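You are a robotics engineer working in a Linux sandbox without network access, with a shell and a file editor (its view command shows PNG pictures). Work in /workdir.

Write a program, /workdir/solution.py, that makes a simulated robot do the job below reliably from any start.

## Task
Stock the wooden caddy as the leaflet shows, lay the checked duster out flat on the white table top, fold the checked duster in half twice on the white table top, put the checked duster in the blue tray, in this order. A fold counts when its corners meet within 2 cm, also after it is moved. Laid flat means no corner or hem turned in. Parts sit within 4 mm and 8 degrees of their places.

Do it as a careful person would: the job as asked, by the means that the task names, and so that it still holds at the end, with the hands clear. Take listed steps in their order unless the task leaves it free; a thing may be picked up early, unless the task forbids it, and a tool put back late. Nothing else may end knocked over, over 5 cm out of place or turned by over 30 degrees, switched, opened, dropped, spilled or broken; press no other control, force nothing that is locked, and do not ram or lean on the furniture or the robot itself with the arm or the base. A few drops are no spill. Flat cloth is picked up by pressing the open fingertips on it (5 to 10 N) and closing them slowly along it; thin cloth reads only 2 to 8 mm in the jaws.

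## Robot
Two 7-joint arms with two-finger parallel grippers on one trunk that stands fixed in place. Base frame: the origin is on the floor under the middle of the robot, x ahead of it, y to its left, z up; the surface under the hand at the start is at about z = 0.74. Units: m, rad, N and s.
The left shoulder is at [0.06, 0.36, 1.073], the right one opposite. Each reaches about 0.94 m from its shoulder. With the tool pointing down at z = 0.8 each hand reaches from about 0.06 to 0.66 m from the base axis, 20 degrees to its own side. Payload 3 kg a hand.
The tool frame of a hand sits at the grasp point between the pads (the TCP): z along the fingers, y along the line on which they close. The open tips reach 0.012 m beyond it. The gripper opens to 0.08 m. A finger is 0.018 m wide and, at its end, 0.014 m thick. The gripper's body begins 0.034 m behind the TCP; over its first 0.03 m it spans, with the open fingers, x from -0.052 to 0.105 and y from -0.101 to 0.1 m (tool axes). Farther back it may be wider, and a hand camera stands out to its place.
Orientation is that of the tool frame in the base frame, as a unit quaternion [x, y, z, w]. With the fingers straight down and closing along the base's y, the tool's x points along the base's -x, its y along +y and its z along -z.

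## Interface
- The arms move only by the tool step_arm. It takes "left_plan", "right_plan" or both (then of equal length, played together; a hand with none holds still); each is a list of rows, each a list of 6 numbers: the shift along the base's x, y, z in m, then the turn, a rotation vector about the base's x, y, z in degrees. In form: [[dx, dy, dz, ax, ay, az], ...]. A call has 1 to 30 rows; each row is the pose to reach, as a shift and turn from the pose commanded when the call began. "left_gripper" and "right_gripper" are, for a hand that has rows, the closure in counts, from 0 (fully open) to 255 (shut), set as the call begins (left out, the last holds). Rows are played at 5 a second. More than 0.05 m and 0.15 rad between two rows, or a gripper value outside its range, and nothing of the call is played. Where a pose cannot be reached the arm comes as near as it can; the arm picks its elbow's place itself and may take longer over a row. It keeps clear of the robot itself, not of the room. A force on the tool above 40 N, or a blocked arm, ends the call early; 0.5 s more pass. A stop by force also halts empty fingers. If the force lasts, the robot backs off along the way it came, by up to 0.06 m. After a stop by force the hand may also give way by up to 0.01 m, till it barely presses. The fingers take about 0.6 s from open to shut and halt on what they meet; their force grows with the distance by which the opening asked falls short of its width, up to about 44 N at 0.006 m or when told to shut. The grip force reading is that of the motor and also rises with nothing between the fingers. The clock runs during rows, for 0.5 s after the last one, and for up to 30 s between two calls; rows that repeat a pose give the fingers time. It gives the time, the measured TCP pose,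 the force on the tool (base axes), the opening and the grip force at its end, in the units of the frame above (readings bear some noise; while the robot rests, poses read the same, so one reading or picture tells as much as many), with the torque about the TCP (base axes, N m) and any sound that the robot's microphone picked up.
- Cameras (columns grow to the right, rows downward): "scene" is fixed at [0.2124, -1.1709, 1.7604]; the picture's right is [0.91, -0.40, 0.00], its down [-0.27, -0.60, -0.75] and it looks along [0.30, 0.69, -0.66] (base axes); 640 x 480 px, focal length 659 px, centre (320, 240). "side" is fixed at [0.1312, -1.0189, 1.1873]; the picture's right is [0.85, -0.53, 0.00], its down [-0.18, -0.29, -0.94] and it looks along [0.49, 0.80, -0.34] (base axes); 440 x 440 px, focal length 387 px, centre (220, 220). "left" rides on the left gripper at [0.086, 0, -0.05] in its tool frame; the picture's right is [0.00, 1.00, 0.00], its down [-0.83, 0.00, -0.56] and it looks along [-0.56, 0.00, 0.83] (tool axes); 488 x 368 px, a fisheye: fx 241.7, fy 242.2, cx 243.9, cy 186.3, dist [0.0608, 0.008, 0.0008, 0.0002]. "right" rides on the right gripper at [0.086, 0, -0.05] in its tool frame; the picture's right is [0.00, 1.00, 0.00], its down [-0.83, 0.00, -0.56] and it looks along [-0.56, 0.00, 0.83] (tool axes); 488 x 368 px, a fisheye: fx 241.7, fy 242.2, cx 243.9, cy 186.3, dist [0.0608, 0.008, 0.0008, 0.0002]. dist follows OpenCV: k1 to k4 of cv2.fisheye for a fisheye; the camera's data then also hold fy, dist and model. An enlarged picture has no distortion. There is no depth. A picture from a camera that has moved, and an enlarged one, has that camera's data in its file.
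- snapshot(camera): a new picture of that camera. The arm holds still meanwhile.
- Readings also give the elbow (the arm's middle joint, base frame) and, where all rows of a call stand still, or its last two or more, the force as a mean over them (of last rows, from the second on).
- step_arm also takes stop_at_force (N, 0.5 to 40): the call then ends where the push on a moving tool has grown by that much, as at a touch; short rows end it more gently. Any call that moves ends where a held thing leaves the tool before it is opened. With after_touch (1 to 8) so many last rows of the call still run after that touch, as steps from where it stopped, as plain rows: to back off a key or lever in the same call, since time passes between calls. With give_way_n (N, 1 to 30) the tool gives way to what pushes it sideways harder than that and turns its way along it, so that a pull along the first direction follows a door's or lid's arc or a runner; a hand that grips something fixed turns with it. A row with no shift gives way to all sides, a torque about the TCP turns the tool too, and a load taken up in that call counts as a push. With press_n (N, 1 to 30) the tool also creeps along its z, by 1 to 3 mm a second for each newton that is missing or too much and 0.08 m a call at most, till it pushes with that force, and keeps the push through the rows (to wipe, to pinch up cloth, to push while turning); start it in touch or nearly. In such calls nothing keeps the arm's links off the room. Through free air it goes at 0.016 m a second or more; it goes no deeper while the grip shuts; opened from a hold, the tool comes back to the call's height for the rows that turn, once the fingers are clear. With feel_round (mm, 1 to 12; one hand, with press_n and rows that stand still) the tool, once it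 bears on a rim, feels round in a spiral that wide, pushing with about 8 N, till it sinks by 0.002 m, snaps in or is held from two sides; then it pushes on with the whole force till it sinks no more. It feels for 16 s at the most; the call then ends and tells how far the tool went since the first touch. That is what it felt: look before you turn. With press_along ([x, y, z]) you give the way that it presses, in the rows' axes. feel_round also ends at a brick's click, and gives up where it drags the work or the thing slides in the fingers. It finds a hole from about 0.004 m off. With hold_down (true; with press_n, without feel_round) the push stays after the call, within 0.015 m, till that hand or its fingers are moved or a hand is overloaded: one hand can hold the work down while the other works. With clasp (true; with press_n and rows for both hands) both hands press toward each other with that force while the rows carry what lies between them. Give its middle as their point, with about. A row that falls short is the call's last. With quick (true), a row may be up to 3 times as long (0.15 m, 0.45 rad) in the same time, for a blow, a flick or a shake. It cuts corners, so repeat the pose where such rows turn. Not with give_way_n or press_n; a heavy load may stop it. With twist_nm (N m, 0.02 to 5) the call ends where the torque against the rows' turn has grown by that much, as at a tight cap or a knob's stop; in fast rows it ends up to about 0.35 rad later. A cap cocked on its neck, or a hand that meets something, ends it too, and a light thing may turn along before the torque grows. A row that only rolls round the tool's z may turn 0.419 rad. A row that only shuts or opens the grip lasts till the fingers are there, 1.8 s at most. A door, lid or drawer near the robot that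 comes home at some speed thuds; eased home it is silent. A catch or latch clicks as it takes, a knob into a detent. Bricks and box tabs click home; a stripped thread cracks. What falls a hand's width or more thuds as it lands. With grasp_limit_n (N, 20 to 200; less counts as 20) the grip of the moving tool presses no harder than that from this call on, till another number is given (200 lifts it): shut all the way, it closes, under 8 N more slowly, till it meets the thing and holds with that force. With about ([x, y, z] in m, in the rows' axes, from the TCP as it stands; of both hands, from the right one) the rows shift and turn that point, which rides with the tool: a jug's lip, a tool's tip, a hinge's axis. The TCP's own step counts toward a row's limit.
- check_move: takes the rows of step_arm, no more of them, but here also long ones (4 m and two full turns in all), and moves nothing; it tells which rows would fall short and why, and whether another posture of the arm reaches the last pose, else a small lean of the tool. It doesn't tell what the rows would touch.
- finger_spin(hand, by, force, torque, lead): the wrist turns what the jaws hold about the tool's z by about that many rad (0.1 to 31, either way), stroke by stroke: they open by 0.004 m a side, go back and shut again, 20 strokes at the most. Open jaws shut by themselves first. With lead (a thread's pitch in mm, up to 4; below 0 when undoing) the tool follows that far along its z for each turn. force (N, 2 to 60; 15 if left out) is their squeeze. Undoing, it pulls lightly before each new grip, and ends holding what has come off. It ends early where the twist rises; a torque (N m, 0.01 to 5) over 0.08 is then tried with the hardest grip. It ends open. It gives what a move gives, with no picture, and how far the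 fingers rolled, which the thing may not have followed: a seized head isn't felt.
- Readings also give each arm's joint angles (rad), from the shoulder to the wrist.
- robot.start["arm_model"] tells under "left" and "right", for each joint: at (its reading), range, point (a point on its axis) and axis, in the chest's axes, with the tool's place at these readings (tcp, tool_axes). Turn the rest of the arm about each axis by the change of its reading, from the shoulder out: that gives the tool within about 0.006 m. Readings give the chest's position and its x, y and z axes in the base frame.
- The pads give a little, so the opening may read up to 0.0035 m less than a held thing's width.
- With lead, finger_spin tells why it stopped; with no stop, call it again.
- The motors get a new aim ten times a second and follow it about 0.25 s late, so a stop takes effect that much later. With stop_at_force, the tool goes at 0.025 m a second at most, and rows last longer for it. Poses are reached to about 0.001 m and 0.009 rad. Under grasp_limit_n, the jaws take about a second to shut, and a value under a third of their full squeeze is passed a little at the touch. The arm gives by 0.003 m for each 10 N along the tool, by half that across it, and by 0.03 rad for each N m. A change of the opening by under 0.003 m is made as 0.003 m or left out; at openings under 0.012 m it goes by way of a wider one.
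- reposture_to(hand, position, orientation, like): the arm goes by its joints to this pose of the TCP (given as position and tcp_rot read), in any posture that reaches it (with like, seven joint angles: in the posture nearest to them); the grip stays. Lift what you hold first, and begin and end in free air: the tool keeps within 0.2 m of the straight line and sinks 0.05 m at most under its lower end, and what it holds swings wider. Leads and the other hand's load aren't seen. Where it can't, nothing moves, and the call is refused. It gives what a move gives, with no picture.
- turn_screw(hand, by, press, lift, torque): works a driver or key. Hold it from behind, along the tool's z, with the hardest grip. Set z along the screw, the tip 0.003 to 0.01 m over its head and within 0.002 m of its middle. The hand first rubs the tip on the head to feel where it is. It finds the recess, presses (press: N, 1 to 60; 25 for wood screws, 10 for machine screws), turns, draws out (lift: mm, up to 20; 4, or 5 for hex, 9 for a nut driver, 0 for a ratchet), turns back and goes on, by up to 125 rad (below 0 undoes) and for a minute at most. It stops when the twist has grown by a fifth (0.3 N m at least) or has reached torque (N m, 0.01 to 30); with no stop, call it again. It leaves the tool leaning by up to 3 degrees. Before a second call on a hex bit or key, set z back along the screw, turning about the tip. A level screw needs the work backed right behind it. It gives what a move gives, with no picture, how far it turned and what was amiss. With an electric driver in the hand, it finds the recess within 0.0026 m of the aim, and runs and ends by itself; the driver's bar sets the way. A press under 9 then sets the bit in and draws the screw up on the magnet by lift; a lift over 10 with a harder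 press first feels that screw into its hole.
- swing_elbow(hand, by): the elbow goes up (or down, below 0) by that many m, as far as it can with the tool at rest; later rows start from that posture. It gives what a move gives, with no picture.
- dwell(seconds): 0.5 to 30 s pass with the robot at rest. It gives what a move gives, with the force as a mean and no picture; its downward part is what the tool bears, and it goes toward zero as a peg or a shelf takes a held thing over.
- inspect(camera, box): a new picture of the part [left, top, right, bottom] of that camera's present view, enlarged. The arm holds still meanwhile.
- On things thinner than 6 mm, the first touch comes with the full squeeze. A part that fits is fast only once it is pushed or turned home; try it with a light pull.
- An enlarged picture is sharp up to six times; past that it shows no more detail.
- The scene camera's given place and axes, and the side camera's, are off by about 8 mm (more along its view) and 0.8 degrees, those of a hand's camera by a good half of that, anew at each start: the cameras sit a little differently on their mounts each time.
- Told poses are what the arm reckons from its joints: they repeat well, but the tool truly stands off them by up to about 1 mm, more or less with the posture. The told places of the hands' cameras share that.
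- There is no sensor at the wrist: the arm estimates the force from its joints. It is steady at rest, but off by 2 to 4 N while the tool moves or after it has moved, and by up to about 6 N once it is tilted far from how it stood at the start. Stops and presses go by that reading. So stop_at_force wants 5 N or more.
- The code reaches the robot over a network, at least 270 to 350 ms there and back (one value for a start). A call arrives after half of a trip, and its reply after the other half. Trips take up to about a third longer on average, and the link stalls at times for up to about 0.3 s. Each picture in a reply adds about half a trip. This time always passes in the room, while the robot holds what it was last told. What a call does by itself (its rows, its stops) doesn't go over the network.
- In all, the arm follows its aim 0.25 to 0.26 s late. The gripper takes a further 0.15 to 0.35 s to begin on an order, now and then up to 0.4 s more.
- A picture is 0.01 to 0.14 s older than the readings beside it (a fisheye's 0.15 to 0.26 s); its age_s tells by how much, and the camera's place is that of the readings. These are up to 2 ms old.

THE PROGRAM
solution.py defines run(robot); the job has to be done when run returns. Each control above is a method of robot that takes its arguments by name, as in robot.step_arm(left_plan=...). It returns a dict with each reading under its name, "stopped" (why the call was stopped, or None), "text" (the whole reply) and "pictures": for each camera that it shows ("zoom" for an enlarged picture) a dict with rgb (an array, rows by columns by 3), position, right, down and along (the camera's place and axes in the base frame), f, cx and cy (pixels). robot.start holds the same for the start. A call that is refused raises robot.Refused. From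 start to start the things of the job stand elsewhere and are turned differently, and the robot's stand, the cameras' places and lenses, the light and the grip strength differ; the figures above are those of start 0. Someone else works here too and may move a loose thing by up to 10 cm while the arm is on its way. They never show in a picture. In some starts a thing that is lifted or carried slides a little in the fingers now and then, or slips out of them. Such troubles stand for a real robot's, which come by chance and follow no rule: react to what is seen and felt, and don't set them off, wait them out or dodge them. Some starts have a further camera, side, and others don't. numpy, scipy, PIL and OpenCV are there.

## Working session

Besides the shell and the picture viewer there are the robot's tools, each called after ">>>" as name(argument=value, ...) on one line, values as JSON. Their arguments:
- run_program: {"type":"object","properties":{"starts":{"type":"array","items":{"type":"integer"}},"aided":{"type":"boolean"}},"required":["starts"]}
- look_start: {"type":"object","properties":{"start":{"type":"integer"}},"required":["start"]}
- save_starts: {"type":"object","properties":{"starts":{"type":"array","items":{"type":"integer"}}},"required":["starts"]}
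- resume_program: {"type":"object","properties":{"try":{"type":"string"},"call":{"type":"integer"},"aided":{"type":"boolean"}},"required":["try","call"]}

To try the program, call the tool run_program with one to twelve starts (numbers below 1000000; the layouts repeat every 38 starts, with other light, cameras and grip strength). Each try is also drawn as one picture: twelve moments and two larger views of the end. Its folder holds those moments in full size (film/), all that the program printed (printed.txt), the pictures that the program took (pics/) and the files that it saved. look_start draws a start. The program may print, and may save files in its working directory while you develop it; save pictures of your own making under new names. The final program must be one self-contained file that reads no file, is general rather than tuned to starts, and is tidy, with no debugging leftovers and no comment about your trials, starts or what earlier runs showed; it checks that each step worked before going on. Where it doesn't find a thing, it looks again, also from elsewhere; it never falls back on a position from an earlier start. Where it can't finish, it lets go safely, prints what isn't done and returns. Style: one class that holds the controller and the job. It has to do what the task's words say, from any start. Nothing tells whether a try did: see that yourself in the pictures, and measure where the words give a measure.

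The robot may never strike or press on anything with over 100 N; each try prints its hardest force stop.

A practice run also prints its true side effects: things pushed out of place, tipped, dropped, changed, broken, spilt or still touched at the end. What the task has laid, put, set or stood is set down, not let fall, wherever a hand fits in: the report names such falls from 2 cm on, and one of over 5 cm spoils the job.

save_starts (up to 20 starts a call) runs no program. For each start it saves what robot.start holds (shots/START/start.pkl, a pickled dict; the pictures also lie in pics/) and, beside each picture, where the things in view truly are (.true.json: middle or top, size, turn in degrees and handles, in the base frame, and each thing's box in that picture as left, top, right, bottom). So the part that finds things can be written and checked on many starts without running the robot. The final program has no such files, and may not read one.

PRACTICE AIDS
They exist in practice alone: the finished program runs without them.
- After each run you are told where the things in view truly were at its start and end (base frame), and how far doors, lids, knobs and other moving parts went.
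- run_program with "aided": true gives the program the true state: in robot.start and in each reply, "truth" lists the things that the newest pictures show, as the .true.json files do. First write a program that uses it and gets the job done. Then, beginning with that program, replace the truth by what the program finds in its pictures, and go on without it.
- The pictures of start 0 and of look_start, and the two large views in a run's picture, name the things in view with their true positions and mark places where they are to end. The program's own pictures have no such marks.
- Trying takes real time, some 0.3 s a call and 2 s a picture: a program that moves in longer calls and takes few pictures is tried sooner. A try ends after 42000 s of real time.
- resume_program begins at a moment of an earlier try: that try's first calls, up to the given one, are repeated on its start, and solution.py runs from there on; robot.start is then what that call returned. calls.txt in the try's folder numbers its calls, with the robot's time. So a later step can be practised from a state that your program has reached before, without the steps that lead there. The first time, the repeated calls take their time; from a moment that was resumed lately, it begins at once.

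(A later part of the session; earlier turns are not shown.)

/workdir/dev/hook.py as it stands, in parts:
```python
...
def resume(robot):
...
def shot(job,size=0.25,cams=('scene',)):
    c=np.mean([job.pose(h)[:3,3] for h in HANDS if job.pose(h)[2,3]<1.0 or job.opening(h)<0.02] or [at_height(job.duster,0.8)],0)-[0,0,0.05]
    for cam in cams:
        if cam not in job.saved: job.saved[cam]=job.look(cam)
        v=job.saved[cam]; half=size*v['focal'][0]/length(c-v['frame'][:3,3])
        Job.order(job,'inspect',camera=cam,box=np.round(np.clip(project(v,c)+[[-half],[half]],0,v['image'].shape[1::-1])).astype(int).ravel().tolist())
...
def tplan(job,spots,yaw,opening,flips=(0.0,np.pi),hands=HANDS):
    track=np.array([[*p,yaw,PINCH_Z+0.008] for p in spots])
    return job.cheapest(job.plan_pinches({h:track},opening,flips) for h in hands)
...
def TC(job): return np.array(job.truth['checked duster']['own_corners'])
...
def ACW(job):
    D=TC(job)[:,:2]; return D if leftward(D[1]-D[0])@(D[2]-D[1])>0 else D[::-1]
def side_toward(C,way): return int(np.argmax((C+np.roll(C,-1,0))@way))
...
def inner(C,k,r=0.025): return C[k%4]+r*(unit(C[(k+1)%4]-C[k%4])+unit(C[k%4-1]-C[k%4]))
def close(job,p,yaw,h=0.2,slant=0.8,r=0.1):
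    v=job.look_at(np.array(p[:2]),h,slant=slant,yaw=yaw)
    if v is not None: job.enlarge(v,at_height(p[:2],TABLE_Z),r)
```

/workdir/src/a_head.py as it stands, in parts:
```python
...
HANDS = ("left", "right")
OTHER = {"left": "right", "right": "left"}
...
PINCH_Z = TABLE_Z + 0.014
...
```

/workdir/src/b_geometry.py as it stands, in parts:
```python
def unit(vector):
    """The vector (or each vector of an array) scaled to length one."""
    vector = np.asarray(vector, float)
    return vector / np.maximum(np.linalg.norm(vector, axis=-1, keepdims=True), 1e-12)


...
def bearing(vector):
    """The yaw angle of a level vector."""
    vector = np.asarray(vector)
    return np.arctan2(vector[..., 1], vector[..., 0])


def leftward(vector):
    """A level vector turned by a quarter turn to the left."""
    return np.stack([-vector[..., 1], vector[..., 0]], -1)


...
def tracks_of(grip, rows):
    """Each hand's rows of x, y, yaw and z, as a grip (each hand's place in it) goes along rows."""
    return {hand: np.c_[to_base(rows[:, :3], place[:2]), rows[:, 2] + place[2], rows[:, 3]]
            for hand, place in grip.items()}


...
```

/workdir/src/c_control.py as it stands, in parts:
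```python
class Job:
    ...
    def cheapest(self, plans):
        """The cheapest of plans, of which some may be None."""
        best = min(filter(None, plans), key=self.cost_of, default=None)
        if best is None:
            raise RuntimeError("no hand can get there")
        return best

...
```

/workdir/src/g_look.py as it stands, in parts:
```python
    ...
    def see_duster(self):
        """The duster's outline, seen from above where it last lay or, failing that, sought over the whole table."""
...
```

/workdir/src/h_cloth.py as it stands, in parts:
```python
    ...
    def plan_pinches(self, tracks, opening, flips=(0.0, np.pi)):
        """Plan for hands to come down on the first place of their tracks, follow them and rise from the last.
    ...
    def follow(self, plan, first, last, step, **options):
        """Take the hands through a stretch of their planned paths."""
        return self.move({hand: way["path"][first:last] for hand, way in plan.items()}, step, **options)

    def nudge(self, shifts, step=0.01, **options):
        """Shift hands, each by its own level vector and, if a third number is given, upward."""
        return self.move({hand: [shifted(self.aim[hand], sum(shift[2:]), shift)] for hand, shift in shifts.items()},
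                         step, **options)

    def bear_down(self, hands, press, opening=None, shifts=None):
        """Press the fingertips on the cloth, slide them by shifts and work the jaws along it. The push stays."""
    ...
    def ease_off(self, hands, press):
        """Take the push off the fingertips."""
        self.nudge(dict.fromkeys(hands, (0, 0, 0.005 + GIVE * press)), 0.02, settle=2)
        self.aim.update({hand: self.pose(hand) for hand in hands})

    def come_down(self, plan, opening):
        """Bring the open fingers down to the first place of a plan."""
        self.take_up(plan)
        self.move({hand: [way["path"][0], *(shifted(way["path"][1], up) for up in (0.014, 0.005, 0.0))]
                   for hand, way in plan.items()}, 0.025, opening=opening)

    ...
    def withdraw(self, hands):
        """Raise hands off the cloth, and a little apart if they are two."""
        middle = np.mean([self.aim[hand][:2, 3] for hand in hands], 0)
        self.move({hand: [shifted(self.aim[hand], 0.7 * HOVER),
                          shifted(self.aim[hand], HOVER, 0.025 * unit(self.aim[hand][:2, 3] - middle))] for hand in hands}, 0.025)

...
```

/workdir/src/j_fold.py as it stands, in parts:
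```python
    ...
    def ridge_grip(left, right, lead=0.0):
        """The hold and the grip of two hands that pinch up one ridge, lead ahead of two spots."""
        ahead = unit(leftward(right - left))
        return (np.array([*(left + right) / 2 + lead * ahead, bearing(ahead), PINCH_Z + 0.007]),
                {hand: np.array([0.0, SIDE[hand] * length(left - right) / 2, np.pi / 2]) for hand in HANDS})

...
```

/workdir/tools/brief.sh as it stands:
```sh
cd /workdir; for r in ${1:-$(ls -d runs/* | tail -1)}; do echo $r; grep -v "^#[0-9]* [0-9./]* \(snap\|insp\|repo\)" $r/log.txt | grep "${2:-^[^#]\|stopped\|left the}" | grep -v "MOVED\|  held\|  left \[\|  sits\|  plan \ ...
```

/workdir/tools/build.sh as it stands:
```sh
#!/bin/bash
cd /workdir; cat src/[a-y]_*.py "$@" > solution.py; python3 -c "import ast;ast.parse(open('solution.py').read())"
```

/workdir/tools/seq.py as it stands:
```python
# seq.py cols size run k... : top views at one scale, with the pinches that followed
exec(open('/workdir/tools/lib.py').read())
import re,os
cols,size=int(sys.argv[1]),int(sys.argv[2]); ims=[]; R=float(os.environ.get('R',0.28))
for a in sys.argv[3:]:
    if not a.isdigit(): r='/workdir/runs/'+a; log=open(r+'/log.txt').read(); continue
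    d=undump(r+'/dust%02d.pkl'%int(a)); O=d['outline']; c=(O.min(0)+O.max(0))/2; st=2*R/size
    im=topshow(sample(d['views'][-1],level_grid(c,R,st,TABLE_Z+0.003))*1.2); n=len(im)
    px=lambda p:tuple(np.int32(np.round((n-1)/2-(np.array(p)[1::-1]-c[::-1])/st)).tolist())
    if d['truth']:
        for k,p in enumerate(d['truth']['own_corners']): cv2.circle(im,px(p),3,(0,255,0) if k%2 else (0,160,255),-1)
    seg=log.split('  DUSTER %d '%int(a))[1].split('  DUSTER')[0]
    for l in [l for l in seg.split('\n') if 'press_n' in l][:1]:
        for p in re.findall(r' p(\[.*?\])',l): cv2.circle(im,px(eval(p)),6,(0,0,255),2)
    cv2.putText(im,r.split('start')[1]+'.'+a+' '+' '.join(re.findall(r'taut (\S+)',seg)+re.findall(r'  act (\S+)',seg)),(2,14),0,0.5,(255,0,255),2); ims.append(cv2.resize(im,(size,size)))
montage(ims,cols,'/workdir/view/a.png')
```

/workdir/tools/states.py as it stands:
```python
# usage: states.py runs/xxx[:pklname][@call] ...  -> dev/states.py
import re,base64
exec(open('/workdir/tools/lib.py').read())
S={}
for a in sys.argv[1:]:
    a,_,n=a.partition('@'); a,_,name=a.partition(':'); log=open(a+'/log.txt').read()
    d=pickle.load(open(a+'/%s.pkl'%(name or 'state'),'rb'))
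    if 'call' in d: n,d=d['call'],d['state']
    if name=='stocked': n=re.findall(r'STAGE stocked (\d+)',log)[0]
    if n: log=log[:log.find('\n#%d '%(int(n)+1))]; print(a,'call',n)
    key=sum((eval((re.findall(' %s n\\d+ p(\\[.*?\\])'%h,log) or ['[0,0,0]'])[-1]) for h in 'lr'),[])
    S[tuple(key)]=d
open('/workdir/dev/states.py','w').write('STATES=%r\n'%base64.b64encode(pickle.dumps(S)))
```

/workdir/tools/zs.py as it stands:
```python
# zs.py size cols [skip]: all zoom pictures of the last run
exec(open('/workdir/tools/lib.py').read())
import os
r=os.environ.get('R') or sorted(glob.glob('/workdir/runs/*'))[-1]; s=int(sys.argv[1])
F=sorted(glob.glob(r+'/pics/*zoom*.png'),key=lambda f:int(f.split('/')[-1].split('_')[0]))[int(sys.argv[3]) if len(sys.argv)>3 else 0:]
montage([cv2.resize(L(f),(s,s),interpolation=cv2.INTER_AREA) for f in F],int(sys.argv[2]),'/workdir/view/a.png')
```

View /workdir/view/a.png

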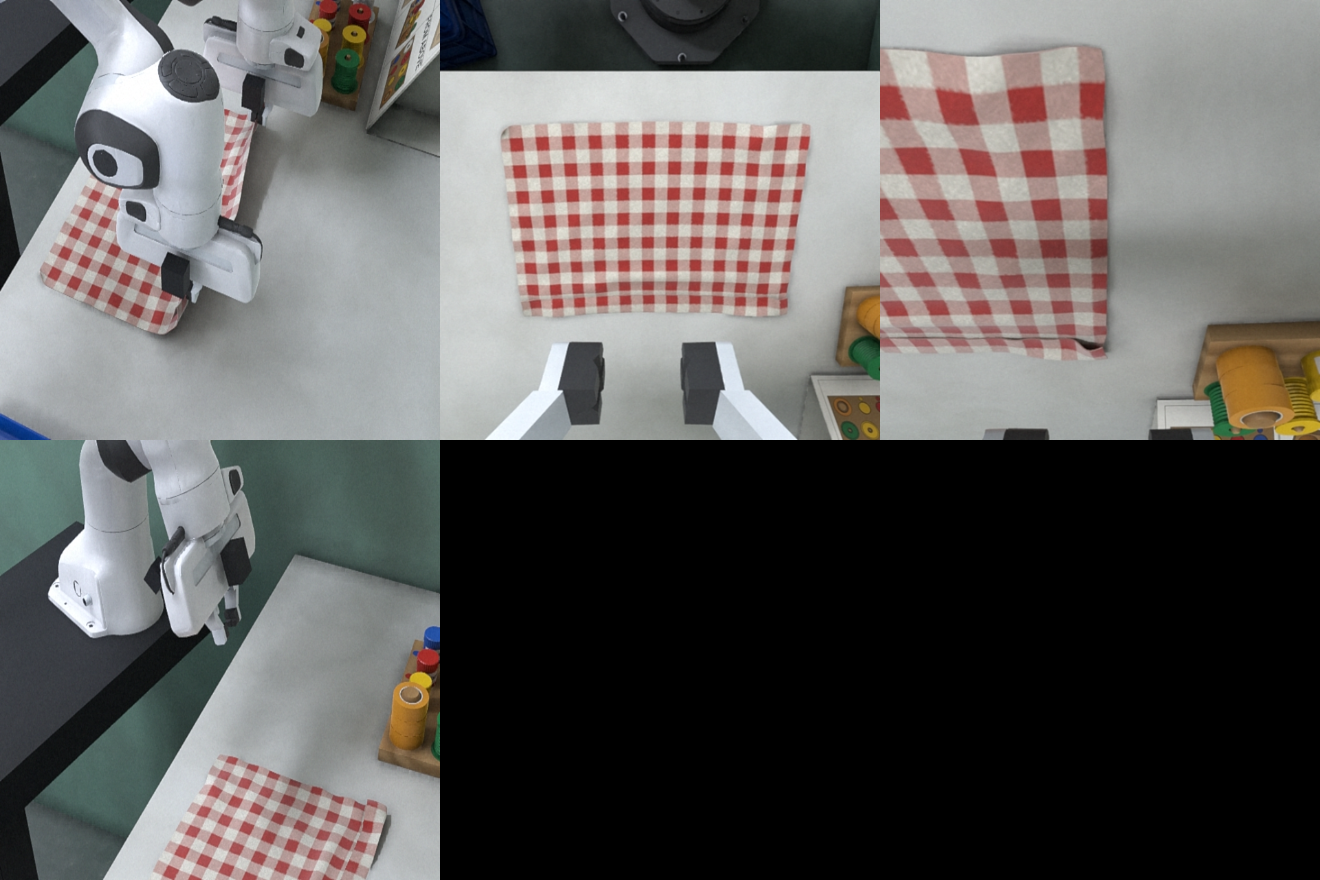

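```bash
cd /workdir && cat >> dev/hook.py <<'E'
def comb(job,mid,out,start,stop,z=0.7555,half=0.125,step=0.01):
    plans=[]; side=leftward(out)
    for w in (1,-1):
        hold,grip=job.ridge_grip(mid+w*half*side,mid-w*half*side); grip={h:g*[1,1,0] for h,g in grip.items()}
        plans.append(job.plan_pinches(tracks_of(grip,np.array([[*(mid+a*out),hold[2],z] for a in (start,stop)])),0.08))
    plan=job.cheapest(plans); job.come_down(plan,0.08); shot(job,0.22); job.follow(plan,2,3,step); job.withdraw(plan)
def comb1(job,mid,out,start,stop,z=0.7555,opening=0.08,step=0.01):
    plan=job.cheapest(job.plan_pinches({h:np.array([[*(mid+a*out),bearing(out),z] for a in (start,stop)])},opening) for h in HANDS)
    job.come_down(plan,opening); job.follow(plan,2,3,step); job.withdraw(plan)
E
cat > dev/c22.py <<'E'
def run(robot):
    job=resume(robot)
    try:
        job.see_duster(); C=ACW(job); k=side_toward(C,[1,0]); a,b=C[k],C[(k+1)%4]
        comb(job,(a+b)/2,-leftward(unit(b-a)),-0.025,0.085)
        job.see_duster(); print(TC(job)); shot(job,0.25)
    except Exception: traceback.print_exc(file=sys.stdout)
E
python3 tools/states.py runs/060_start13:dust08 runs/068_start13:dust02; tools/build.sh dev/hook.py dev/states.py dev/c22.py; tail -8 runs/068_start13/calls.txt | cut -c1-100
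```

```text
runs/060_start13 call 337
runs/068_start13 call 24
359 781.4 s reposture_to
360 785.0 s reposture_to
361 785.5 s snapshot
362 786.1 s inspect
363 789.6 s reposture_to
364 789.9 s snapshot
365 790.4 s inspect
366 790.9 s inspect
```

>>> resume_program(try="068_start13", call=361, aided=true)

```text
start 13: the program ran to its end; ended at 817 s after 19 calls; force stops 0; side effects: none; picture: runs/070_start13/film.png
truly, at the start (base frame, m): wooden caddy middle [0.644, 0.473, 0.78], turned -74.0 degrees; white sleeving spool middle [0.292, 0.634, 0.762], turned -161.0 degrees; red sleeving spool middle [0.39, 0.636, 0.762], turned 111.0 degrees; yellow sleeving spool middle [0.422, 0.396, 0.762], turned 154.0 degrees; green sleeving spool middle [0.52, 0.305, 0.762], turned 84.0 degrees; blue terminal pot middle [0.595, 0.221, 0.764], turned 136.0 degrees; red terminal pot middle [0.451, 0.275, 0.764], turned -29.0 degrees; yellow terminal pot middle [0.608, 0.688, 0.764], turned -33.0 degrees; amber tape roll middle [0.329, 0.561, 0.749], turned -108.0 degrees; amber tape roll middle [0.473, 0.497, 0.749], turned -100.0 degrees; amber tape roll middle [0.484, 0.652, 0.749], turned -109.0 degrees; checked duster middle [0.613, 0.029, 0.768], its own corners [[0.49, 0.073, 0.747], [0.59, 0.033, 0.741], [0.707, 0.033, 0.741], [0.603, 0.005, 0.802]], 15% lying open; white table top top [0.726, 0.092, 0.74], turned -77.0 degrees; tray top [0.788, -0.288, 0.744], turned -76.0 degrees
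truly, at the end (base frame, m): wooden caddy middle [0.646, 0.478, 0.78], turned -75.0 degrees; white sleeving spool middle [0.655, 0.576, 0.78], turned 159.0 degrees; red sleeving spool middle [0.672, 0.516, 0.78], turned 1.0 degrees; yellow sleeving spool middle [0.688, 0.456, 0.78], turned 43.0 degrees; green sleeving spool middle [0.704, 0.396, 0.78], turned 83.0 degrees; blue terminal pot middle [0.594, 0.559, 0.77], turned 76.0 degrees; red terminal pot middle [0.609, 0.505, 0.77], turned 91.0 degrees; yellow terminal pot middle [0.623, 0.451, 0.77], turned -133.0 degrees; amber tape roll middle [0.639, 0.385, 0.786], turned -138.0 degrees; amber tape roll middle [0.64, 0.384, 0.767], turned -121.0 degrees; amber tape roll middle [0.638, 0.386, 0.805], turned -150.0 degrees; checked duster middle [0.683, 0.058, 0.742], its own corners [[0.493, 0.227, 0.741], [0.736, 0.27, 0.759], [0.829, -0.121, 0.748], [0.581, -0.165, 0.75]], 89% lying open; white table top top [0.726, 0.092, 0.74], turned -77.0 degrees; tray top [0.705, -0.467, 0.744], turned -76.0 degrees
```

```bash
cd /workdir; tools/brief.sh; python3 tools/zs.py 440 4 0
```

```text
runs/070_start13
  DUSTER 1 [[0.408, 0.199], [0.648, 0.248], [0.748, -0.141], [0.507, -0.193]] adj [245. 402. 247. 404.] 0.757 0.9
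  DUSTER 2 [[0.493, 0.227], [0.736, 0.27], [0.829, -0.121], [0.581, -0.165]] adj [247. 402. 252. 402.] 0.759 0.89
[[ 0.493  0.227  0.741]
 [ 0.736  0.27   0.759]
 [ 0.829 -0.121  0.748]
 [ 0.581 -0.165  0.75 ]]
```

View /workdir/view/a.png

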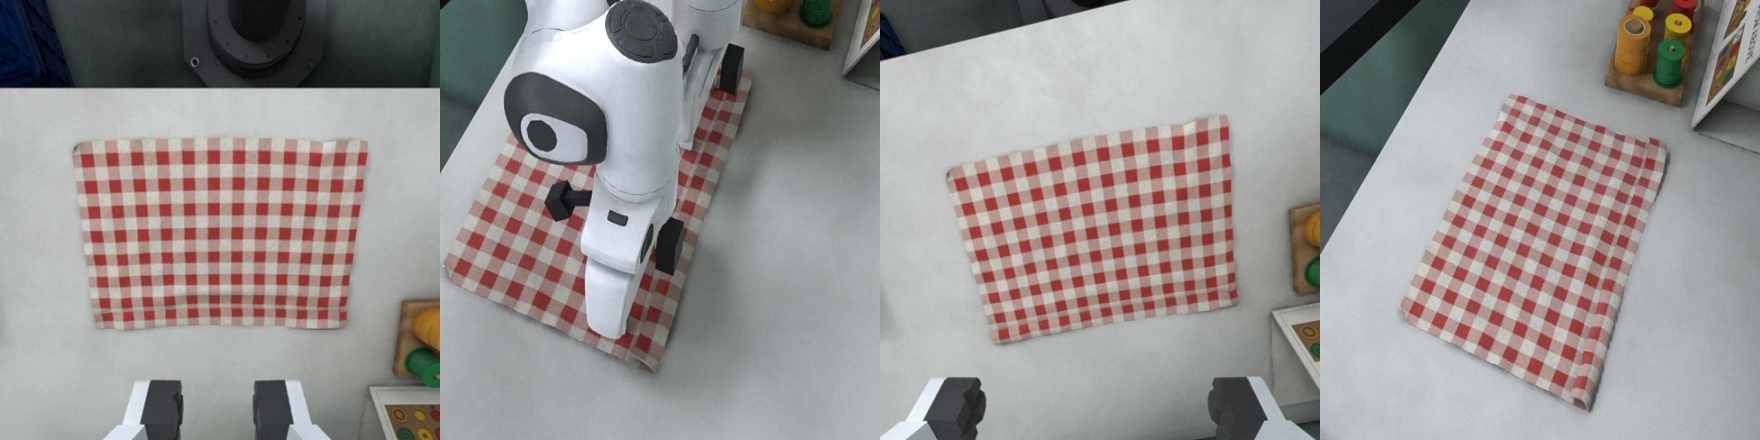

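```bash
cd /workdir && cat >> dev/hook.py <<'E'
def comb2(job,spot,out,start,stop,anchor,z=0.7555,opening=0.08,step=0.01):
    plans=[]
    for h in HANDS:
        T={h:np.array([[*(spot+a*out),bearing(out),z] for a in (start,stop)]),OTHER[h]:np.array([[*anchor,bearing(out),PINCH_Z+0.005]]*2)}
        plans.append(job.plan_pinches(T,opening))
    plan=job.cheapest(plans); h,o=plan
    job.come_down(plan,opening); job.nudge({o:(0,0)},settle=4,press_n=6,press_along=[0,0,-1],hold_down=True)
    job.follow({h:plan[h]},2,3,step); shot(job,0.22); job.ease_off([o],6); job.withdraw(plan)
E
cat > dev/c22.py <<'E'
def run(robot):
    job=resume(robot)
    try:
        job.see_duster(); C=ACW(job); k=side_toward(C,[1,0]); a,b=C[k],C[(k+1)%4]; out=-leftward(unit(b-a))
        for t in (0.5,0.18,0.82):
            p=a+t*(b-a); comb2(job,p,out,-0.025,0.085,p-0.18*out)
            job.see_duster(); print(TC(job))
    except Exception: traceback.print_exc(file=sys.stdout)
E
tools/build.sh dev/hook.py dev/states.py dev/c22.py
```

```text
(no output)
```

>>> resume_program(try="068_start13", call=361, aided=true)

```text
start 13: the program ran to its end; ended at 818 s after 19 calls; force stops 0; side effects: none; picture: runs/071_start13/film.png
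truly, at the start (base frame, m): wooden caddy middle [0.644, 0.473, 0.78], turned -74.0 degrees; white sleeving spool middle [0.292, 0.634, 0.762], turned -161.0 degrees; red sleeving spool middle [0.39, 0.636, 0.762], turned 111.0 degrees; yellow sleeving spool middle [0.422, 0.396, 0.762], turned 154.0 degrees; green sleeving spool middle [0.52, 0.305, 0.762], turned 84.0 degrees; blue terminal pot middle [0.595, 0.221, 0.764], turned 136.0 degrees; red terminal pot middle [0.451, 0.275, 0.764], turned -29.0 degrees; yellow terminal pot middle [0.608, 0.688, 0.764], turned -33.0 degrees; amber tape roll middle [0.329, 0.561, 0.749], turned -108.0 degrees; amber tape roll middle [0.473, 0.497, 0.749], turned -100.0 degrees; amber tape roll middle [0.484, 0.652, 0.749], turned -109.0 degrees; checked duster middle [0.613, 0.029, 0.768], its own corners [[0.49, 0.073, 0.747], [0.59, 0.033, 0.741], [0.707, 0.033, 0.741], [0.603, 0.005, 0.802]], 15% lying open; white table top top [0.726, 0.092, 0.74], turned -77.0 degrees; tray top [0.788, -0.288, 0.744], turned -76.0 degrees
truly, at the end (base frame, m): wooden caddy middle [0.646, 0.478, 0.78], turned -75.0 degrees; white sleeving spool middle [0.655, 0.576, 0.78], turned 159.0 degrees; red sleeving spool middle [0.672, 0.516, 0.78], turned 1.0 degrees; yellow sleeving spool middle [0.688, 0.456, 0.78], turned 43.0 degrees; green sleeving spool middle [0.704, 0.396, 0.78], turned 83.0 degrees; blue terminal pot middle [0.594, 0.559, 0.77], turned 76.0 degrees; red terminal pot middle [0.609, 0.505, 0.77], turned 91.0 degrees; yellow terminal pot middle [0.623, 0.451, 0.77], turned -133.0 degrees; amber tape roll middle [0.639, 0.385, 0.786], turned -138.0 degrees; amber tape roll middle [0.64, 0.384, 0.767], turned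 -121.0 degrees; amber tape roll middle [0.638, 0.386, 0.805], turned -150.0 degrees; checked duster middle [0.678, 0.061, 0.742], its own corners [[0.504, 0.203, 0.741], [0.741, 0.264, 0.757], [0.776, -0.122, 0.751], [0.544, -0.138, 0.75]], 80% lying open; white table top top [0.726, 0.092, 0.74], turned -77.0 degrees; tray top [0.705, -0.467, 0.744], turned -76.0 degrees
```

```bash
cd /workdir; tools/brief.sh; python3 tools/zs.py 400 4 1
```

```text
runs/071_start13
  DUSTER 1 [[0.408, 0.199], [0.648, 0.248], [0.748, -0.141], [0.507, -0.193]] adj [245. 402. 247. 404.] 0.757 0.9
  DUSTER 2 [[0.504, 0.203], [0.741, 0.264], [0.776, -0.122], [0.544, -0.138]] adj [245. 388. 233. 343.] 0.758 0.8
[[ 0.504  0.203  0.741]
 [ 0.741  0.264  0.757]
 [ 0.776 -0.122  0.751]
 [ 0.544 -0.138  0.75 ]]
Traceback (most recent call last):
  File "solution.py", line 2381, in run
    p=a+t*(b-a); comb2(job,p,out,-0.025,0.085,p-0.18*out)
                 ~~~~~^^^^^^^^^^^^^^^^^^^^^^^^^^^^^^^^^^^
  File "solution.py", line 2372, in comb2
    plan=job.cheapest(plans); h,o=plan
  File "solution.py", line 865, in cheapest
    raise RuntimeError("no hand can get there")
RuntimeError: no hand can get there
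```

View /workdir/view/a.png

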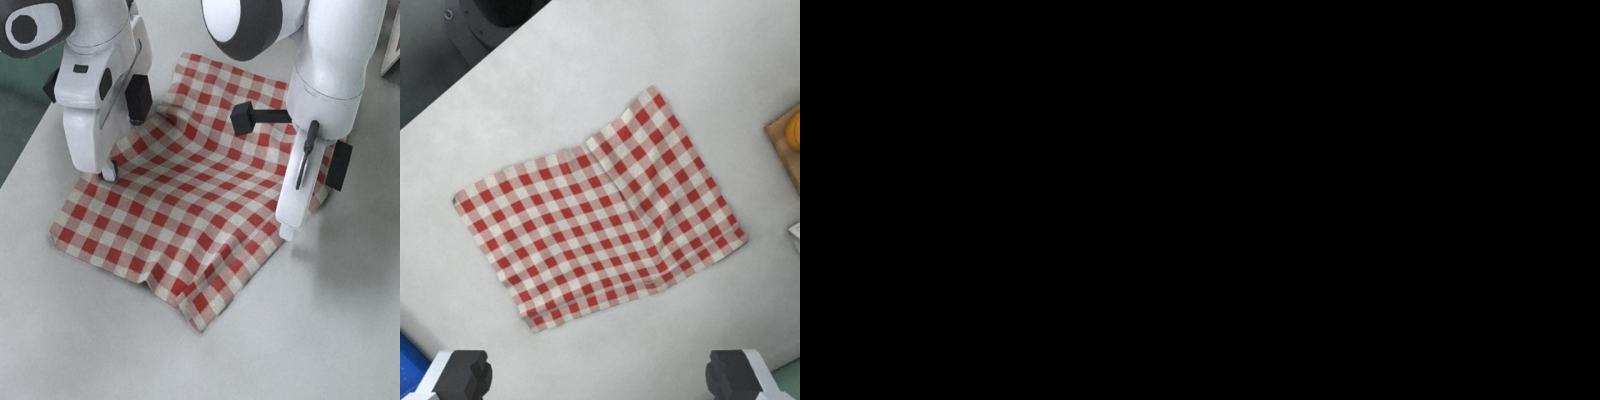

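```bash
cd /workdir && grep " step " runs/071_start13/log.txt runs/070_start13/log.txt | cut -c25-220; grep -h "press_n" runs/060_start13/log.txt | grep " n5 " | tail -30 | cut -c1-150
```

```text
:#7 798.8/12 step  l n6 p[0.6748, 0.047, 0.7562] f[-1.1, 1.7, 4.5] w0.08 r n6 p[0.5241, 0.0089, 0.759] f[1.7, -0.3, -1.2] w0.08  
:#8 800.6/16 step  r n5 p[0.5243, 0.0091, 0.7551] f[0.1, -1.3, 5.6] w0.08  press_n 
:#9 803.6/24 step  l n11 p[0.7791, 0.0716, 0.7645] f[-9.4, -2.4, 17.5] w0.0792  
:#11 806.1/31 step  r n3 p[0.5233, 0.009, 0.7593] f[0.0, -0.2, -0.9] w0.08  
:#12 808.0/34 step  l n5 p[0.8046, 0.0814, 0.835] f[0.2, 0.1, 0.2] w0.08 r n5 p[0.4994, 0.0026, 0.8389] f[1.3, -0.6, -1.7] w0.08  
:#7 798.6/10 step  l n6 p[0.6434, 0.1683, 0.7549] f[0.9, 0.7, 1.6] w0.08 r n6 p[0.705, -0.0738, 0.7553] f[2.1, -0.2, -1.3] w0.08  
:#9 802.6/21 step  l n11 p[0.749, 0.1957, 0.7555] f[-0.3, 0.8, 0.3] w0.08 r n11 p[0.8117, -0.0467, 0.7573] f[-1.7, 0.8, 3.9] w0.08  
:#10 804.4/24 step  l n5 p[0.7435, 0.2198, 0.8351] f[0.2, -0.1, -0.1] w0.08 r n5 p[0.8171, -0.0705, 0.8351] f[1.1, 1.4, -1.2] w0.08  
#580 1284.1/2222 step  r n5 p[0.6354, -0.1449, 0.7537] f[0.5, 1.1, 8.7] w0.08  press_n 
#589 1302.3/2246 step  r n5 p[0.5985, 0.0058, 0.754] f[-1.5, -1.7, 7.1] w0.08  press_n 
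#601 1332.2/2276 step  l n5 p[0.4358, 0.0966, 0.7559] f[-0.8, 1.0, 1.3] w0.0458 r n5 p[0.5041, -0.1783, 0.7538] f[-0.5, 0.3, 11.0] w0.046  press_n 
#611 1365.2/2353 step  l n5 p[0.4457, 0.1129, 0.7559] f[-0.6, 0.6, 3.6] w0.0027 r n5 p[0.5031, -0.1283, 0.7545] f[1.3, -0.5, 6.3] w0.0027  press_n 
#621 1386.5/2378 step  l n5 p[0.6114, -0.0875, 0.7544] f[0.2, 1.4, 1.8] w0.08  press_n 
#632 1411.0/2406 step  r n5 p[0.7086, -0.0701, 0.7538] f[-0.6, -0.1, 8.6] w0.08  press_n 
#638 1423.2/2421 step  r n5 p[0.5964, -0.0997, 0.7537] f[0.0, -1.7, 7.4] w0.08  press_n 
#647 1442.1/2447 step  r n5 p[0.5986, -0.081, 0.7536] f[-0.6, -1.2, 8.5] w0.0798  press_n 
#658 1464.8/2475 step  r n5 p[0.6887, 0.0725, 0.7542] f[0.5, -2.5, 7.4] w0.08  press_n 
#667 1484.2/2504 step  r n5 p[0.7181, -0.129, 0.7536] f[-1.7, -1.6, 9.0] w0.08  press_n 
#676 1502.9/2527 step  r n5 p[0.6957, 0.0256, 0.7541] f[2.3, -0.9, 7.2] w0.08  press_n 
#682 1515.3/2545 step  r n5 p[0.7264, -0.1658, 0.7537] f[0.2, 0.5, 6.8] w0.08  press_n 
#691 1533.5/2566 step  r n5 p[0.6986, 0.0244, 0.754] f[-0.7, -1.2, 8.1] w0.08  press_n 
#700 1552.3/2597 step  r n5 p[0.6043, -0.0067, 0.7537] f[-0.5, -1.8, 8.6] w0.0798  press_n 
#710 1573.0/2621 step  l n5 p[0.7383, 0.1501, 0.7546] f[-1.2, 1.5, 5.8] w0.0456 r n5 p[0.7657, -0.1536, 0.7541] f[-1.8, -0.2, 9.1] w0.0458  press_n 
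#721 1608.3/2712 step  l n5 p[0.682, 0.1617, 0.7563] f[0.2, 2.5, 3.1] w0.0027 r n5 p[0.7486, -0.1066, 0.7544] f[2.4, -0.8, 7.8] w0.0025  press_n 
#731 1629.2/2734 step  r n5 p[0.6356, -0.1585, 0.7538] f[0.8, -0.1, 7.5] w0.08  press_n 
#732 1630.9/2738 step  r n5 p[0.647, -0.198, 0.7538] f[1.6, 1.9, 7.4] w0.08  press_n 
#738 1646.0/2749 step  l n5 p[0.5708, 0.0646, 0.7565] f[-0.8, 1.8, 1.8] w0.0798  press_n 
#747 1666.5/2769 step  l n5 p[0.5986, -0.0297, 0.7551] f[0.5, 1.6, 1.9] w0.0798  press_n 
#756 1686.8/2792 step  l n5 p[0.5847, 0.055, 0.7551] f[-0.5, 2.2, 1.0] w0.08  press_n 
#765 1706.0/2812 step  l n5 p[0.6123, -0.0483, 0.7543] f[-1.2, 2.1, 0.9] w0.08  press_n 
#776 1728.8/2834 step  l n5 p[0.6852, 0.1883, 0.7547] f[-0.2, 2.5, 2.3] w0.046 r n5 p[0.7548, -0.1054, 0.7541] f[0.1, -0.7, 8.6] w0.046  press_n 
#787 1763.6/2914 step  l n5 p[0.6832, 0.1633, 0.7567] f[-0.8, 1.6, 4.2] w0.0025 r n5 p[0.7484, -0.1075, 0.7544] f[-0.7, -1.1, 6.4] w0.0027  press_n 
#797 1784.1/2934 step  r n5 p[0.6261, -0.1272, 0.7537] f[0.3, 0.4, 7.8] w0.08  press_n 
#806 1802.9/2954 step  r n5 p[0.5938, 0.0208, 0.7536] f[-0.4, -1.4, 8.3] w0.08  press_n 
#817 1827.9/2977 step  l n5 p[0.7427, 0.0037, 0.7541] f[-1.9, 2.1, 9.2] w0.0502 r n5 p[0.4748, -0.0628, 0.7541] f[0.5, -2.4, 9.2] w0.05  press_n 
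#840 1887.3/3075 step  l n5 p[0.6088, 0.0173, 0.7558] f[-3.3, 3.4, 15.0] w0.0798 r n5 p[0.4532, -0.0115, 0.7573] f[2.4, -3.5, 17.0] w0.0798  press_n 
#874 1965.7/3216 step  l n5 p[0.5343, 0.0963, 0.7551] f[-1.7, 3.1, 11.2] w0.076 r n5 p[0.5736, -0.0613, 0.7583] f[3.3, 0.0, 10.9] w0.076  press_n 
#880 1987.1/3344 step  l n5 p[0.6184, -0.1459, 0.7619] f[-0.7, 0.4, 10.3] w0.0069 r n5 p[0.657, -0.304, 0.7626] f[0.8, 0.6, 10.6] w0.0088  press_n 
```

```bash
cd /workdir && cat > dev/c22.py <<'E'
def run(robot):
    job=resume(robot)
    try:
        job.see_duster(); C=ACW(job); k=side_toward(C,[1,0]); a,b=C[k],C[(k+1)%4]; out=-leftward(unit(b-a))
        for t,z in ((0.5,0.761),(0.5,0.759),(0.8,0.760),(0.2,0.759)):
            p=a+t*(b-a); comb2(job,p,out,-0.025,0.075,p-0.18*out,z=z)
            job.see_duster(); print(TC(job)[:,2])
    except Exception: traceback.print_exc(file=sys.stdout)
E
tools/build.sh dev/hook.py dev/states.py dev/c22.py
```

```text
(no output)
```

>>> resume_program(try="068_start13", call=361, aided=true)

```text
start 13: the program ran to its end; ended at 904 s after 57 calls; force stops 0; side effects: none; picture: runs/072_start13/film.png
truly, at the start (base frame, m): wooden caddy middle [0.644, 0.473, 0.78], turned -74.0 degrees; white sleeving spool middle [0.292, 0.634, 0.762], turned -161.0 degrees; red sleeving spool middle [0.39, 0.636, 0.762], turned 111.0 degrees; yellow sleeving spool middle [0.422, 0.396, 0.762], turned 154.0 degrees; green sleeving spool middle [0.52, 0.305, 0.762], turned 84.0 degrees; blue terminal pot middle [0.595, 0.221, 0.764], turned 136.0 degrees; red terminal pot middle [0.451, 0.275, 0.764], turned -29.0 degrees; yellow terminal pot middle [0.608, 0.688, 0.764], turned -33.0 degrees; amber tape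 roll middle [0.329, 0.561, 0.749], turned -108.0 degrees; amber tape roll middle [0.473, 0.497, 0.749], turned -100.0 degrees; amber tape roll middle [0.484, 0.652, 0.749], turned -109.0 degrees; checked duster middle [0.613, 0.029, 0.768], its own corners [[0.49, 0.073, 0.747], [0.59, 0.033, 0.741], [0.707, 0.033, 0.741], [0.603, 0.005, 0.802]], 15% lying open; white table top top [0.726, 0.092, 0.74], turned -77.0 degrees; tray top [0.788, -0.288, 0.744], turned -76.0 degrees
truly, at the end (base frame, m): wooden caddy middle [0.646, 0.478, 0.78], turned -75.0 degrees; white sleeving spool middle [0.655, 0.576, 0.78], turned 159.0 degrees; red sleeving spool middle [0.672, 0.516, 0.78], turned 1.0 degrees; yellow sleeving spool middle [0.688, 0.456, 0.78], turned 43.0 degrees; green sleeving spool middle [0.704, 0.396, 0.78], turned 83.0 degrees; blue terminal pot middle [0.594, 0.559, 0.77], turned 76.0 degrees; red terminal pot middle [0.609, 0.505, 0.77], turned 91.0 degrees; yellow terminal pot middle [0.623, 0.451, 0.77], turned -133.0 degrees; amber tape roll middle [0.639, 0.385, 0.786], turned -138.0 degrees; amber tape roll middle [0.64, 0.384, 0.767], turned -121.0 degrees; amber tape roll middle [0.638, 0.386, 0.805], turned -150.0 degrees; checked duster middle [0.707, 0.054, 0.745], its own corners [[0.48, 0.154, 0.741], [0.759, 0.288, 0.751], [0.9, -0.094, 0.741], [0.677, -0.135, 0.751]], 79% lying open; white table top top [0.726, 0.092, 0.74], turned -77.0 degrees; tray top [0.705, -0.467, 0.744], turned -76.0 degrees
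```

```bash
cd /workdir; tools/brief.sh; python3 tools/zs.py 400 4 1
```

```text
runs/072_start13
  DUSTER 1 [[0.408, 0.199], [0.648, 0.248], [0.748, -0.141], [0.507, -0.193]] adj [245. 402. 247. 404.] 0.757 0.9
  DUSTER 2 [[0.416, 0.199], [0.72, 0.264], [0.747, -0.138], [0.509, -0.191]] adj [311. 403. 244. 401.] 0.764 0.94
[0.741 0.75  0.75  0.75 ]
  DUSTER 3 [[0.455, 0.199], [0.757, 0.273], [0.812, -0.125], [0.519, -0.167]] adj [311. 402. 296. 372.] 0.756 0.92
[0.741 0.751 0.741 0.75 ]
  DUSTER 4 [[0.456, 0.204], [0.759, 0.273], [0.812, -0.125], [0.519, -0.167]] adj [311. 402. 296. 376.] 0.756 0.92
[0.741 0.751 0.741 0.75 ]
  DUSTER 5 [[0.48, 0.154], [0.759, 0.288], [0.9, -0.094], [0.677, -0.135]] adj [310. 407. 227. 350.] 0.77 0.79
[0.741 0.751 0.741 0.751]
```

View /workdir/view/a.png

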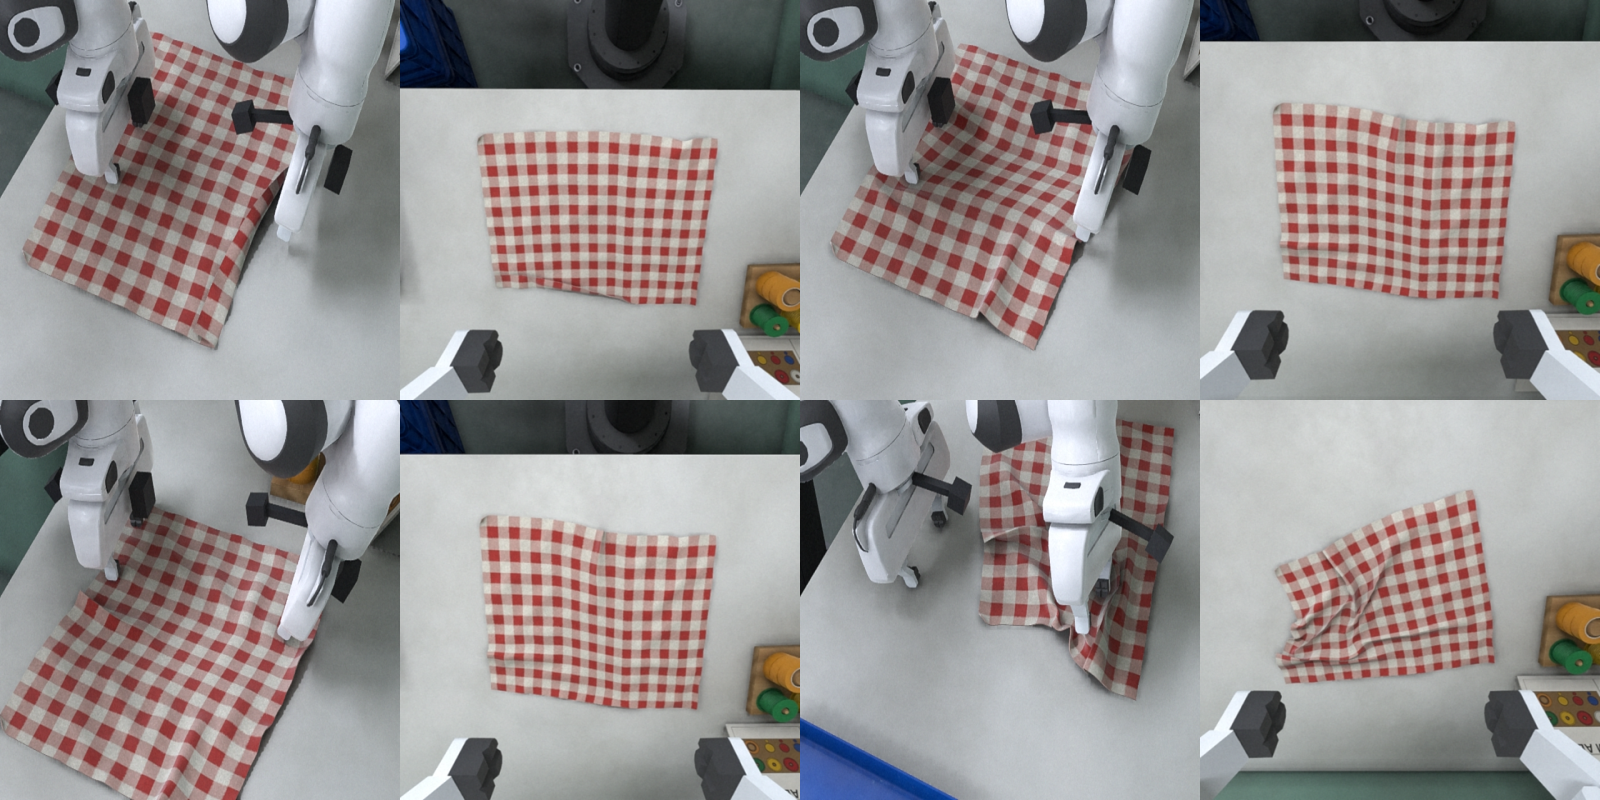

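```bash
cd /workdir && cat > dev/c22.py <<'E'
def run(robot):
    job=resume(robot)
    try:
        job.see_duster(); C=ACW(job); k=side_toward(C,[1,0]); a,b=C[k],C[(k+1)%4]; out=-leftward(unit(b-a))
        comb(job,(a+b)/2,out,-0.025,0.075,z=0.762)
        job.see_duster(); print(TC(job)[:,2])
        for press,r in ((6,0.008),(20,0.012)):
          for k in range(4):
            D=TC(job)
            if D[k,2]<0.746: continue
            if press==6: close(job,D[k],0.2,r=0.06)
            p=inner(D[:,:2],k,r); o=unit(D[k,:2]-p)
            plan=tplan(job,[p],bearing(o),0.0); job.come_down(plan,0.0); job.bear_down(plan,press); job.bear_down(plan,press); job.ease_off(plan,press); job.withdraw(plan)
            job.see_duster(); print(k,press,TC(job)[:,2])
    except Exception: traceback.print_exc(file=sys.stdout)
E
tools/build.sh dev/hook.py dev/states.py dev/c22.py
```

```text
(no output)
```

>>> resume_program(try="068_start13", call=361, aided=true)

```text
start 13: the program ran to its end; ended at 918 s after 73 calls; force stops 0; side effects: none; picture: runs/073_start13/film.png
truly, at the start (base frame, m): wooden caddy middle [0.644, 0.473, 0.78], turned -74.0 degrees; white sleeving spool middle [0.292, 0.634, 0.762], turned -161.0 degrees; red sleeving spool middle [0.39, 0.636, 0.762], turned 111.0 degrees; yellow sleeving spool middle [0.422, 0.396, 0.762], turned 154.0 degrees; green sleeving spool middle [0.52, 0.305, 0.762], turned 84.0 degrees; blue terminal pot middle [0.595, 0.221, 0.764], turned 136.0 degrees; red terminal pot middle [0.451, 0.275, 0.764], turned -29.0 degrees; yellow terminal pot middle [0.608, 0.688, 0.764], turned -33.0 degrees; amber tape roll middle [0.329, 0.561, 0.749], turned -108.0 degrees; amber tape roll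 middle [0.473, 0.497, 0.749], turned -100.0 degrees; amber tape roll middle [0.484, 0.652, 0.749], turned -109.0 degrees; checked duster middle [0.613, 0.029, 0.768], its own corners [[0.49, 0.073, 0.747], [0.59, 0.033, 0.741], [0.707, 0.033, 0.741], [0.603, 0.005, 0.802]], 15% lying open; white table top top [0.726, 0.092, 0.74], turned -77.0 degrees; tray top [0.788, -0.288, 0.744], turned -76.0 degrees
truly, at the end (base frame, m): wooden caddy middle [0.646, 0.478, 0.78], turned -75.0 degrees; white sleeving spool middle [0.655, 0.576, 0.78], turned 159.0 degrees; red sleeving spool middle [0.672, 0.516, 0.78], turned 1.0 degrees; yellow sleeving spool middle [0.688, 0.456, 0.78], turned 43.0 degrees; green sleeving spool middle [0.704, 0.396, 0.78], turned 83.0 degrees; blue terminal pot middle [0.594, 0.559, 0.77], turned 76.0 degrees; red terminal pot middle [0.609, 0.505, 0.77], turned 91.0 degrees; yellow terminal pot middle [0.623, 0.451, 0.77], turned -133.0 degrees; amber tape roll middle [0.639, 0.385, 0.786], turned -138.0 degrees; amber tape roll middle [0.64, 0.384, 0.767], turned -121.0 degrees; amber tape roll middle [0.638, 0.386, 0.805], turned -150.0 degrees; checked duster middle [0.621, 0.05, 0.742], its own corners [[0.449, 0.239, 0.741], [0.724, 0.263, 0.761], [0.745, -0.14, 0.744], [0.501, -0.166, 0.749]], 89% lying open; white table top top [0.726, 0.092, 0.74], turned -77.0 degrees; tray top [0.705, -0.467, 0.744], turned -76.0 degrees
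```

```bash
cd /workdir; tools/brief.sh; python3 tools/zs.py 400 4 2
```

```text
runs/073_start13
  DUSTER 1 [[0.408, 0.199], [0.648, 0.248], [0.748, -0.141], [0.507, -0.193]] adj [245. 402. 247. 404.] 0.757 0.9
  DUSTER 2 [[0.448, 0.238], [0.734, 0.257], [0.746, -0.139], [0.502, -0.164]] adj [288. 397. 245. 406.] 0.771 0.89
[0.741 0.771 0.751 0.75 ]
  DUSTER 3 [[0.448, 0.238], [0.729, 0.261], [0.746, -0.139], [0.502, -0.164]] adj [283. 401. 245. 406.] 0.762 0.89
1 6 [0.741 0.762 0.751 0.75 ]
  DUSTER 4 [[0.448, 0.238], [0.729, 0.261], [0.745, -0.14], [0.502, -0.164]] adj [283. 402. 244. 406.] 0.762 0.89
2 6 [0.741 0.762 0.744 0.75 ]
  DUSTER 5 [[0.448, 0.238], [0.729, 0.261], [0.745, -0.14], [0.501, -0.167]] adj [283. 402. 246. 409.] 0.762 0.89
3 6 [0.741 0.762 0.744 0.749]
  DUSTER 6 [[0.449, 0.239], [0.724, 0.263], [0.745, -0.14], [0.5, -0.166]] adj [277. 404. 246. 408.] 0.76 0.89
1 20 [0.741 0.76  0.744 0.749]
  DUSTER 7 [[0.449, 0.239], [0.724, 0.263], [0.745, -0.14], [0.501, -0.166]] adj [277. 404. 245. 408.] 0.761 0.89
3 20 [0.741 0.761 0.744 0.749]
```

View /workdir/view/a.png

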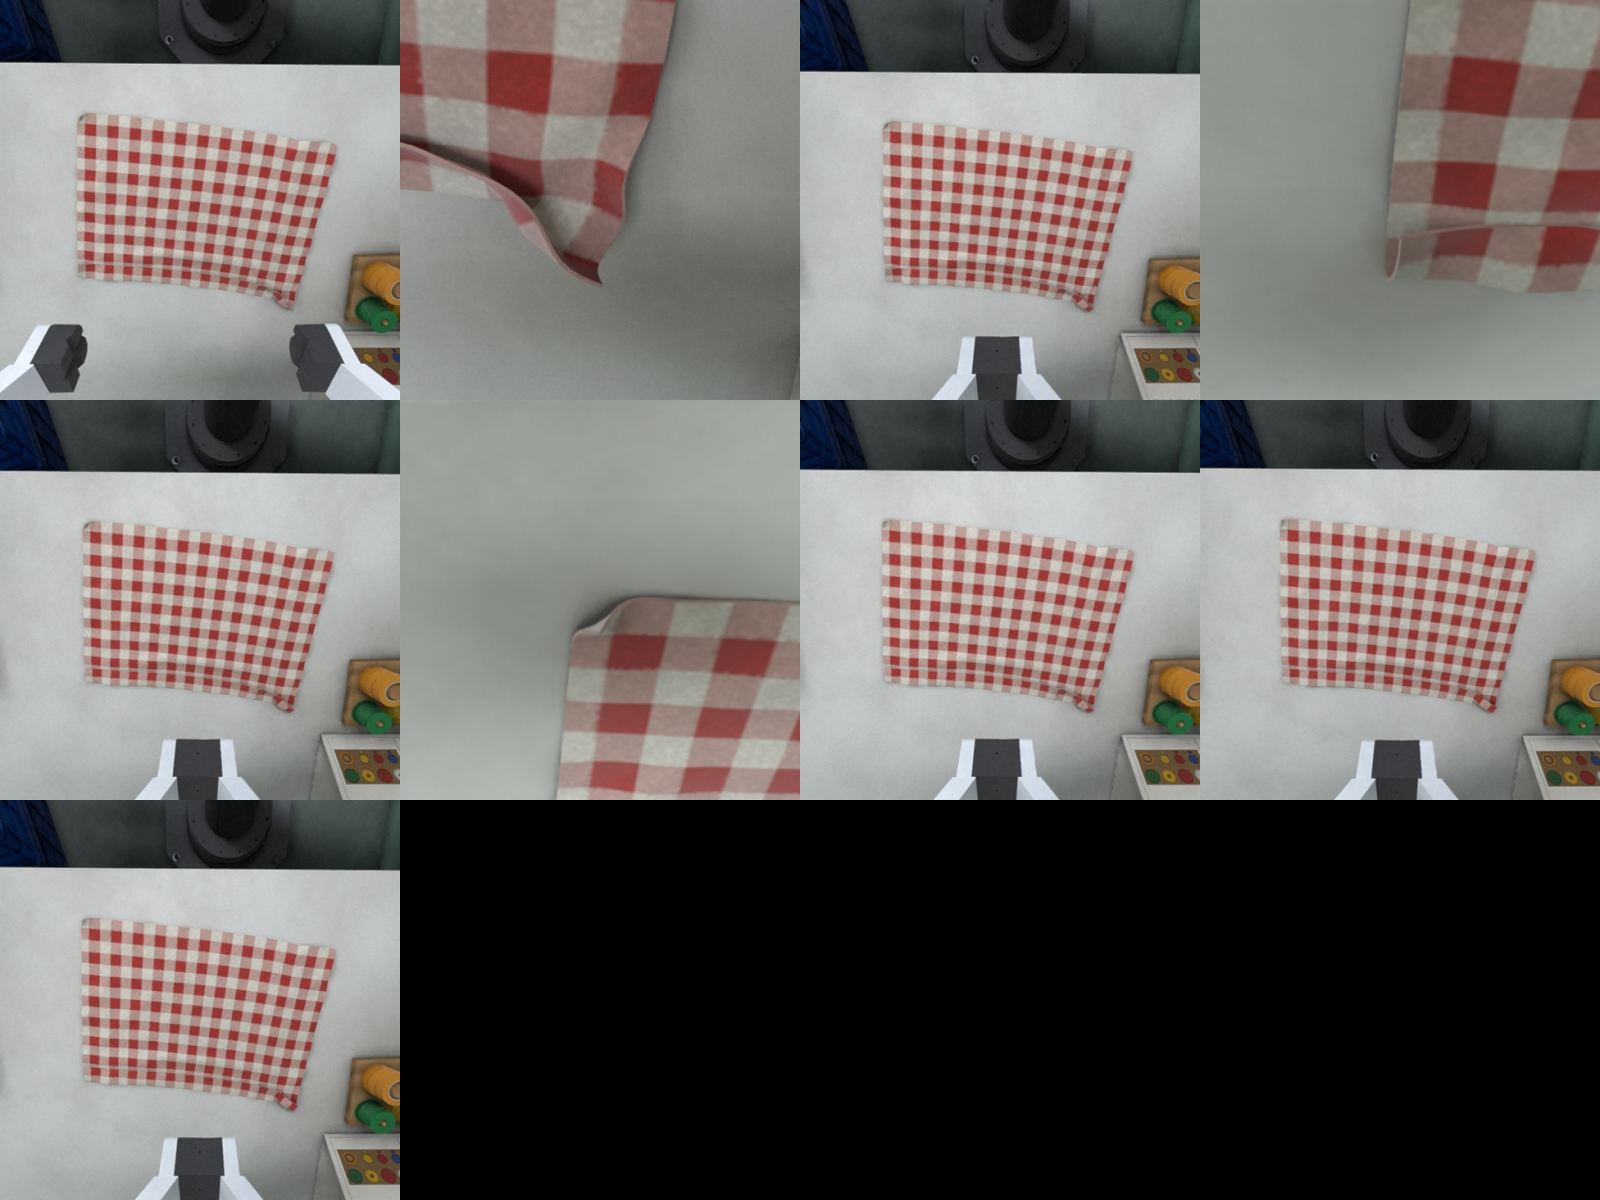

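```bash
cd /workdir && python3 tools/seq.py 6 300 060_start2 3 4 6 7 8 9 10 11 12 13 17 18 060_start8 4 5 6 8 9 10 14 15 16 18 060_start7 24 25 26 27 28 30
```

```text
(no output)
```

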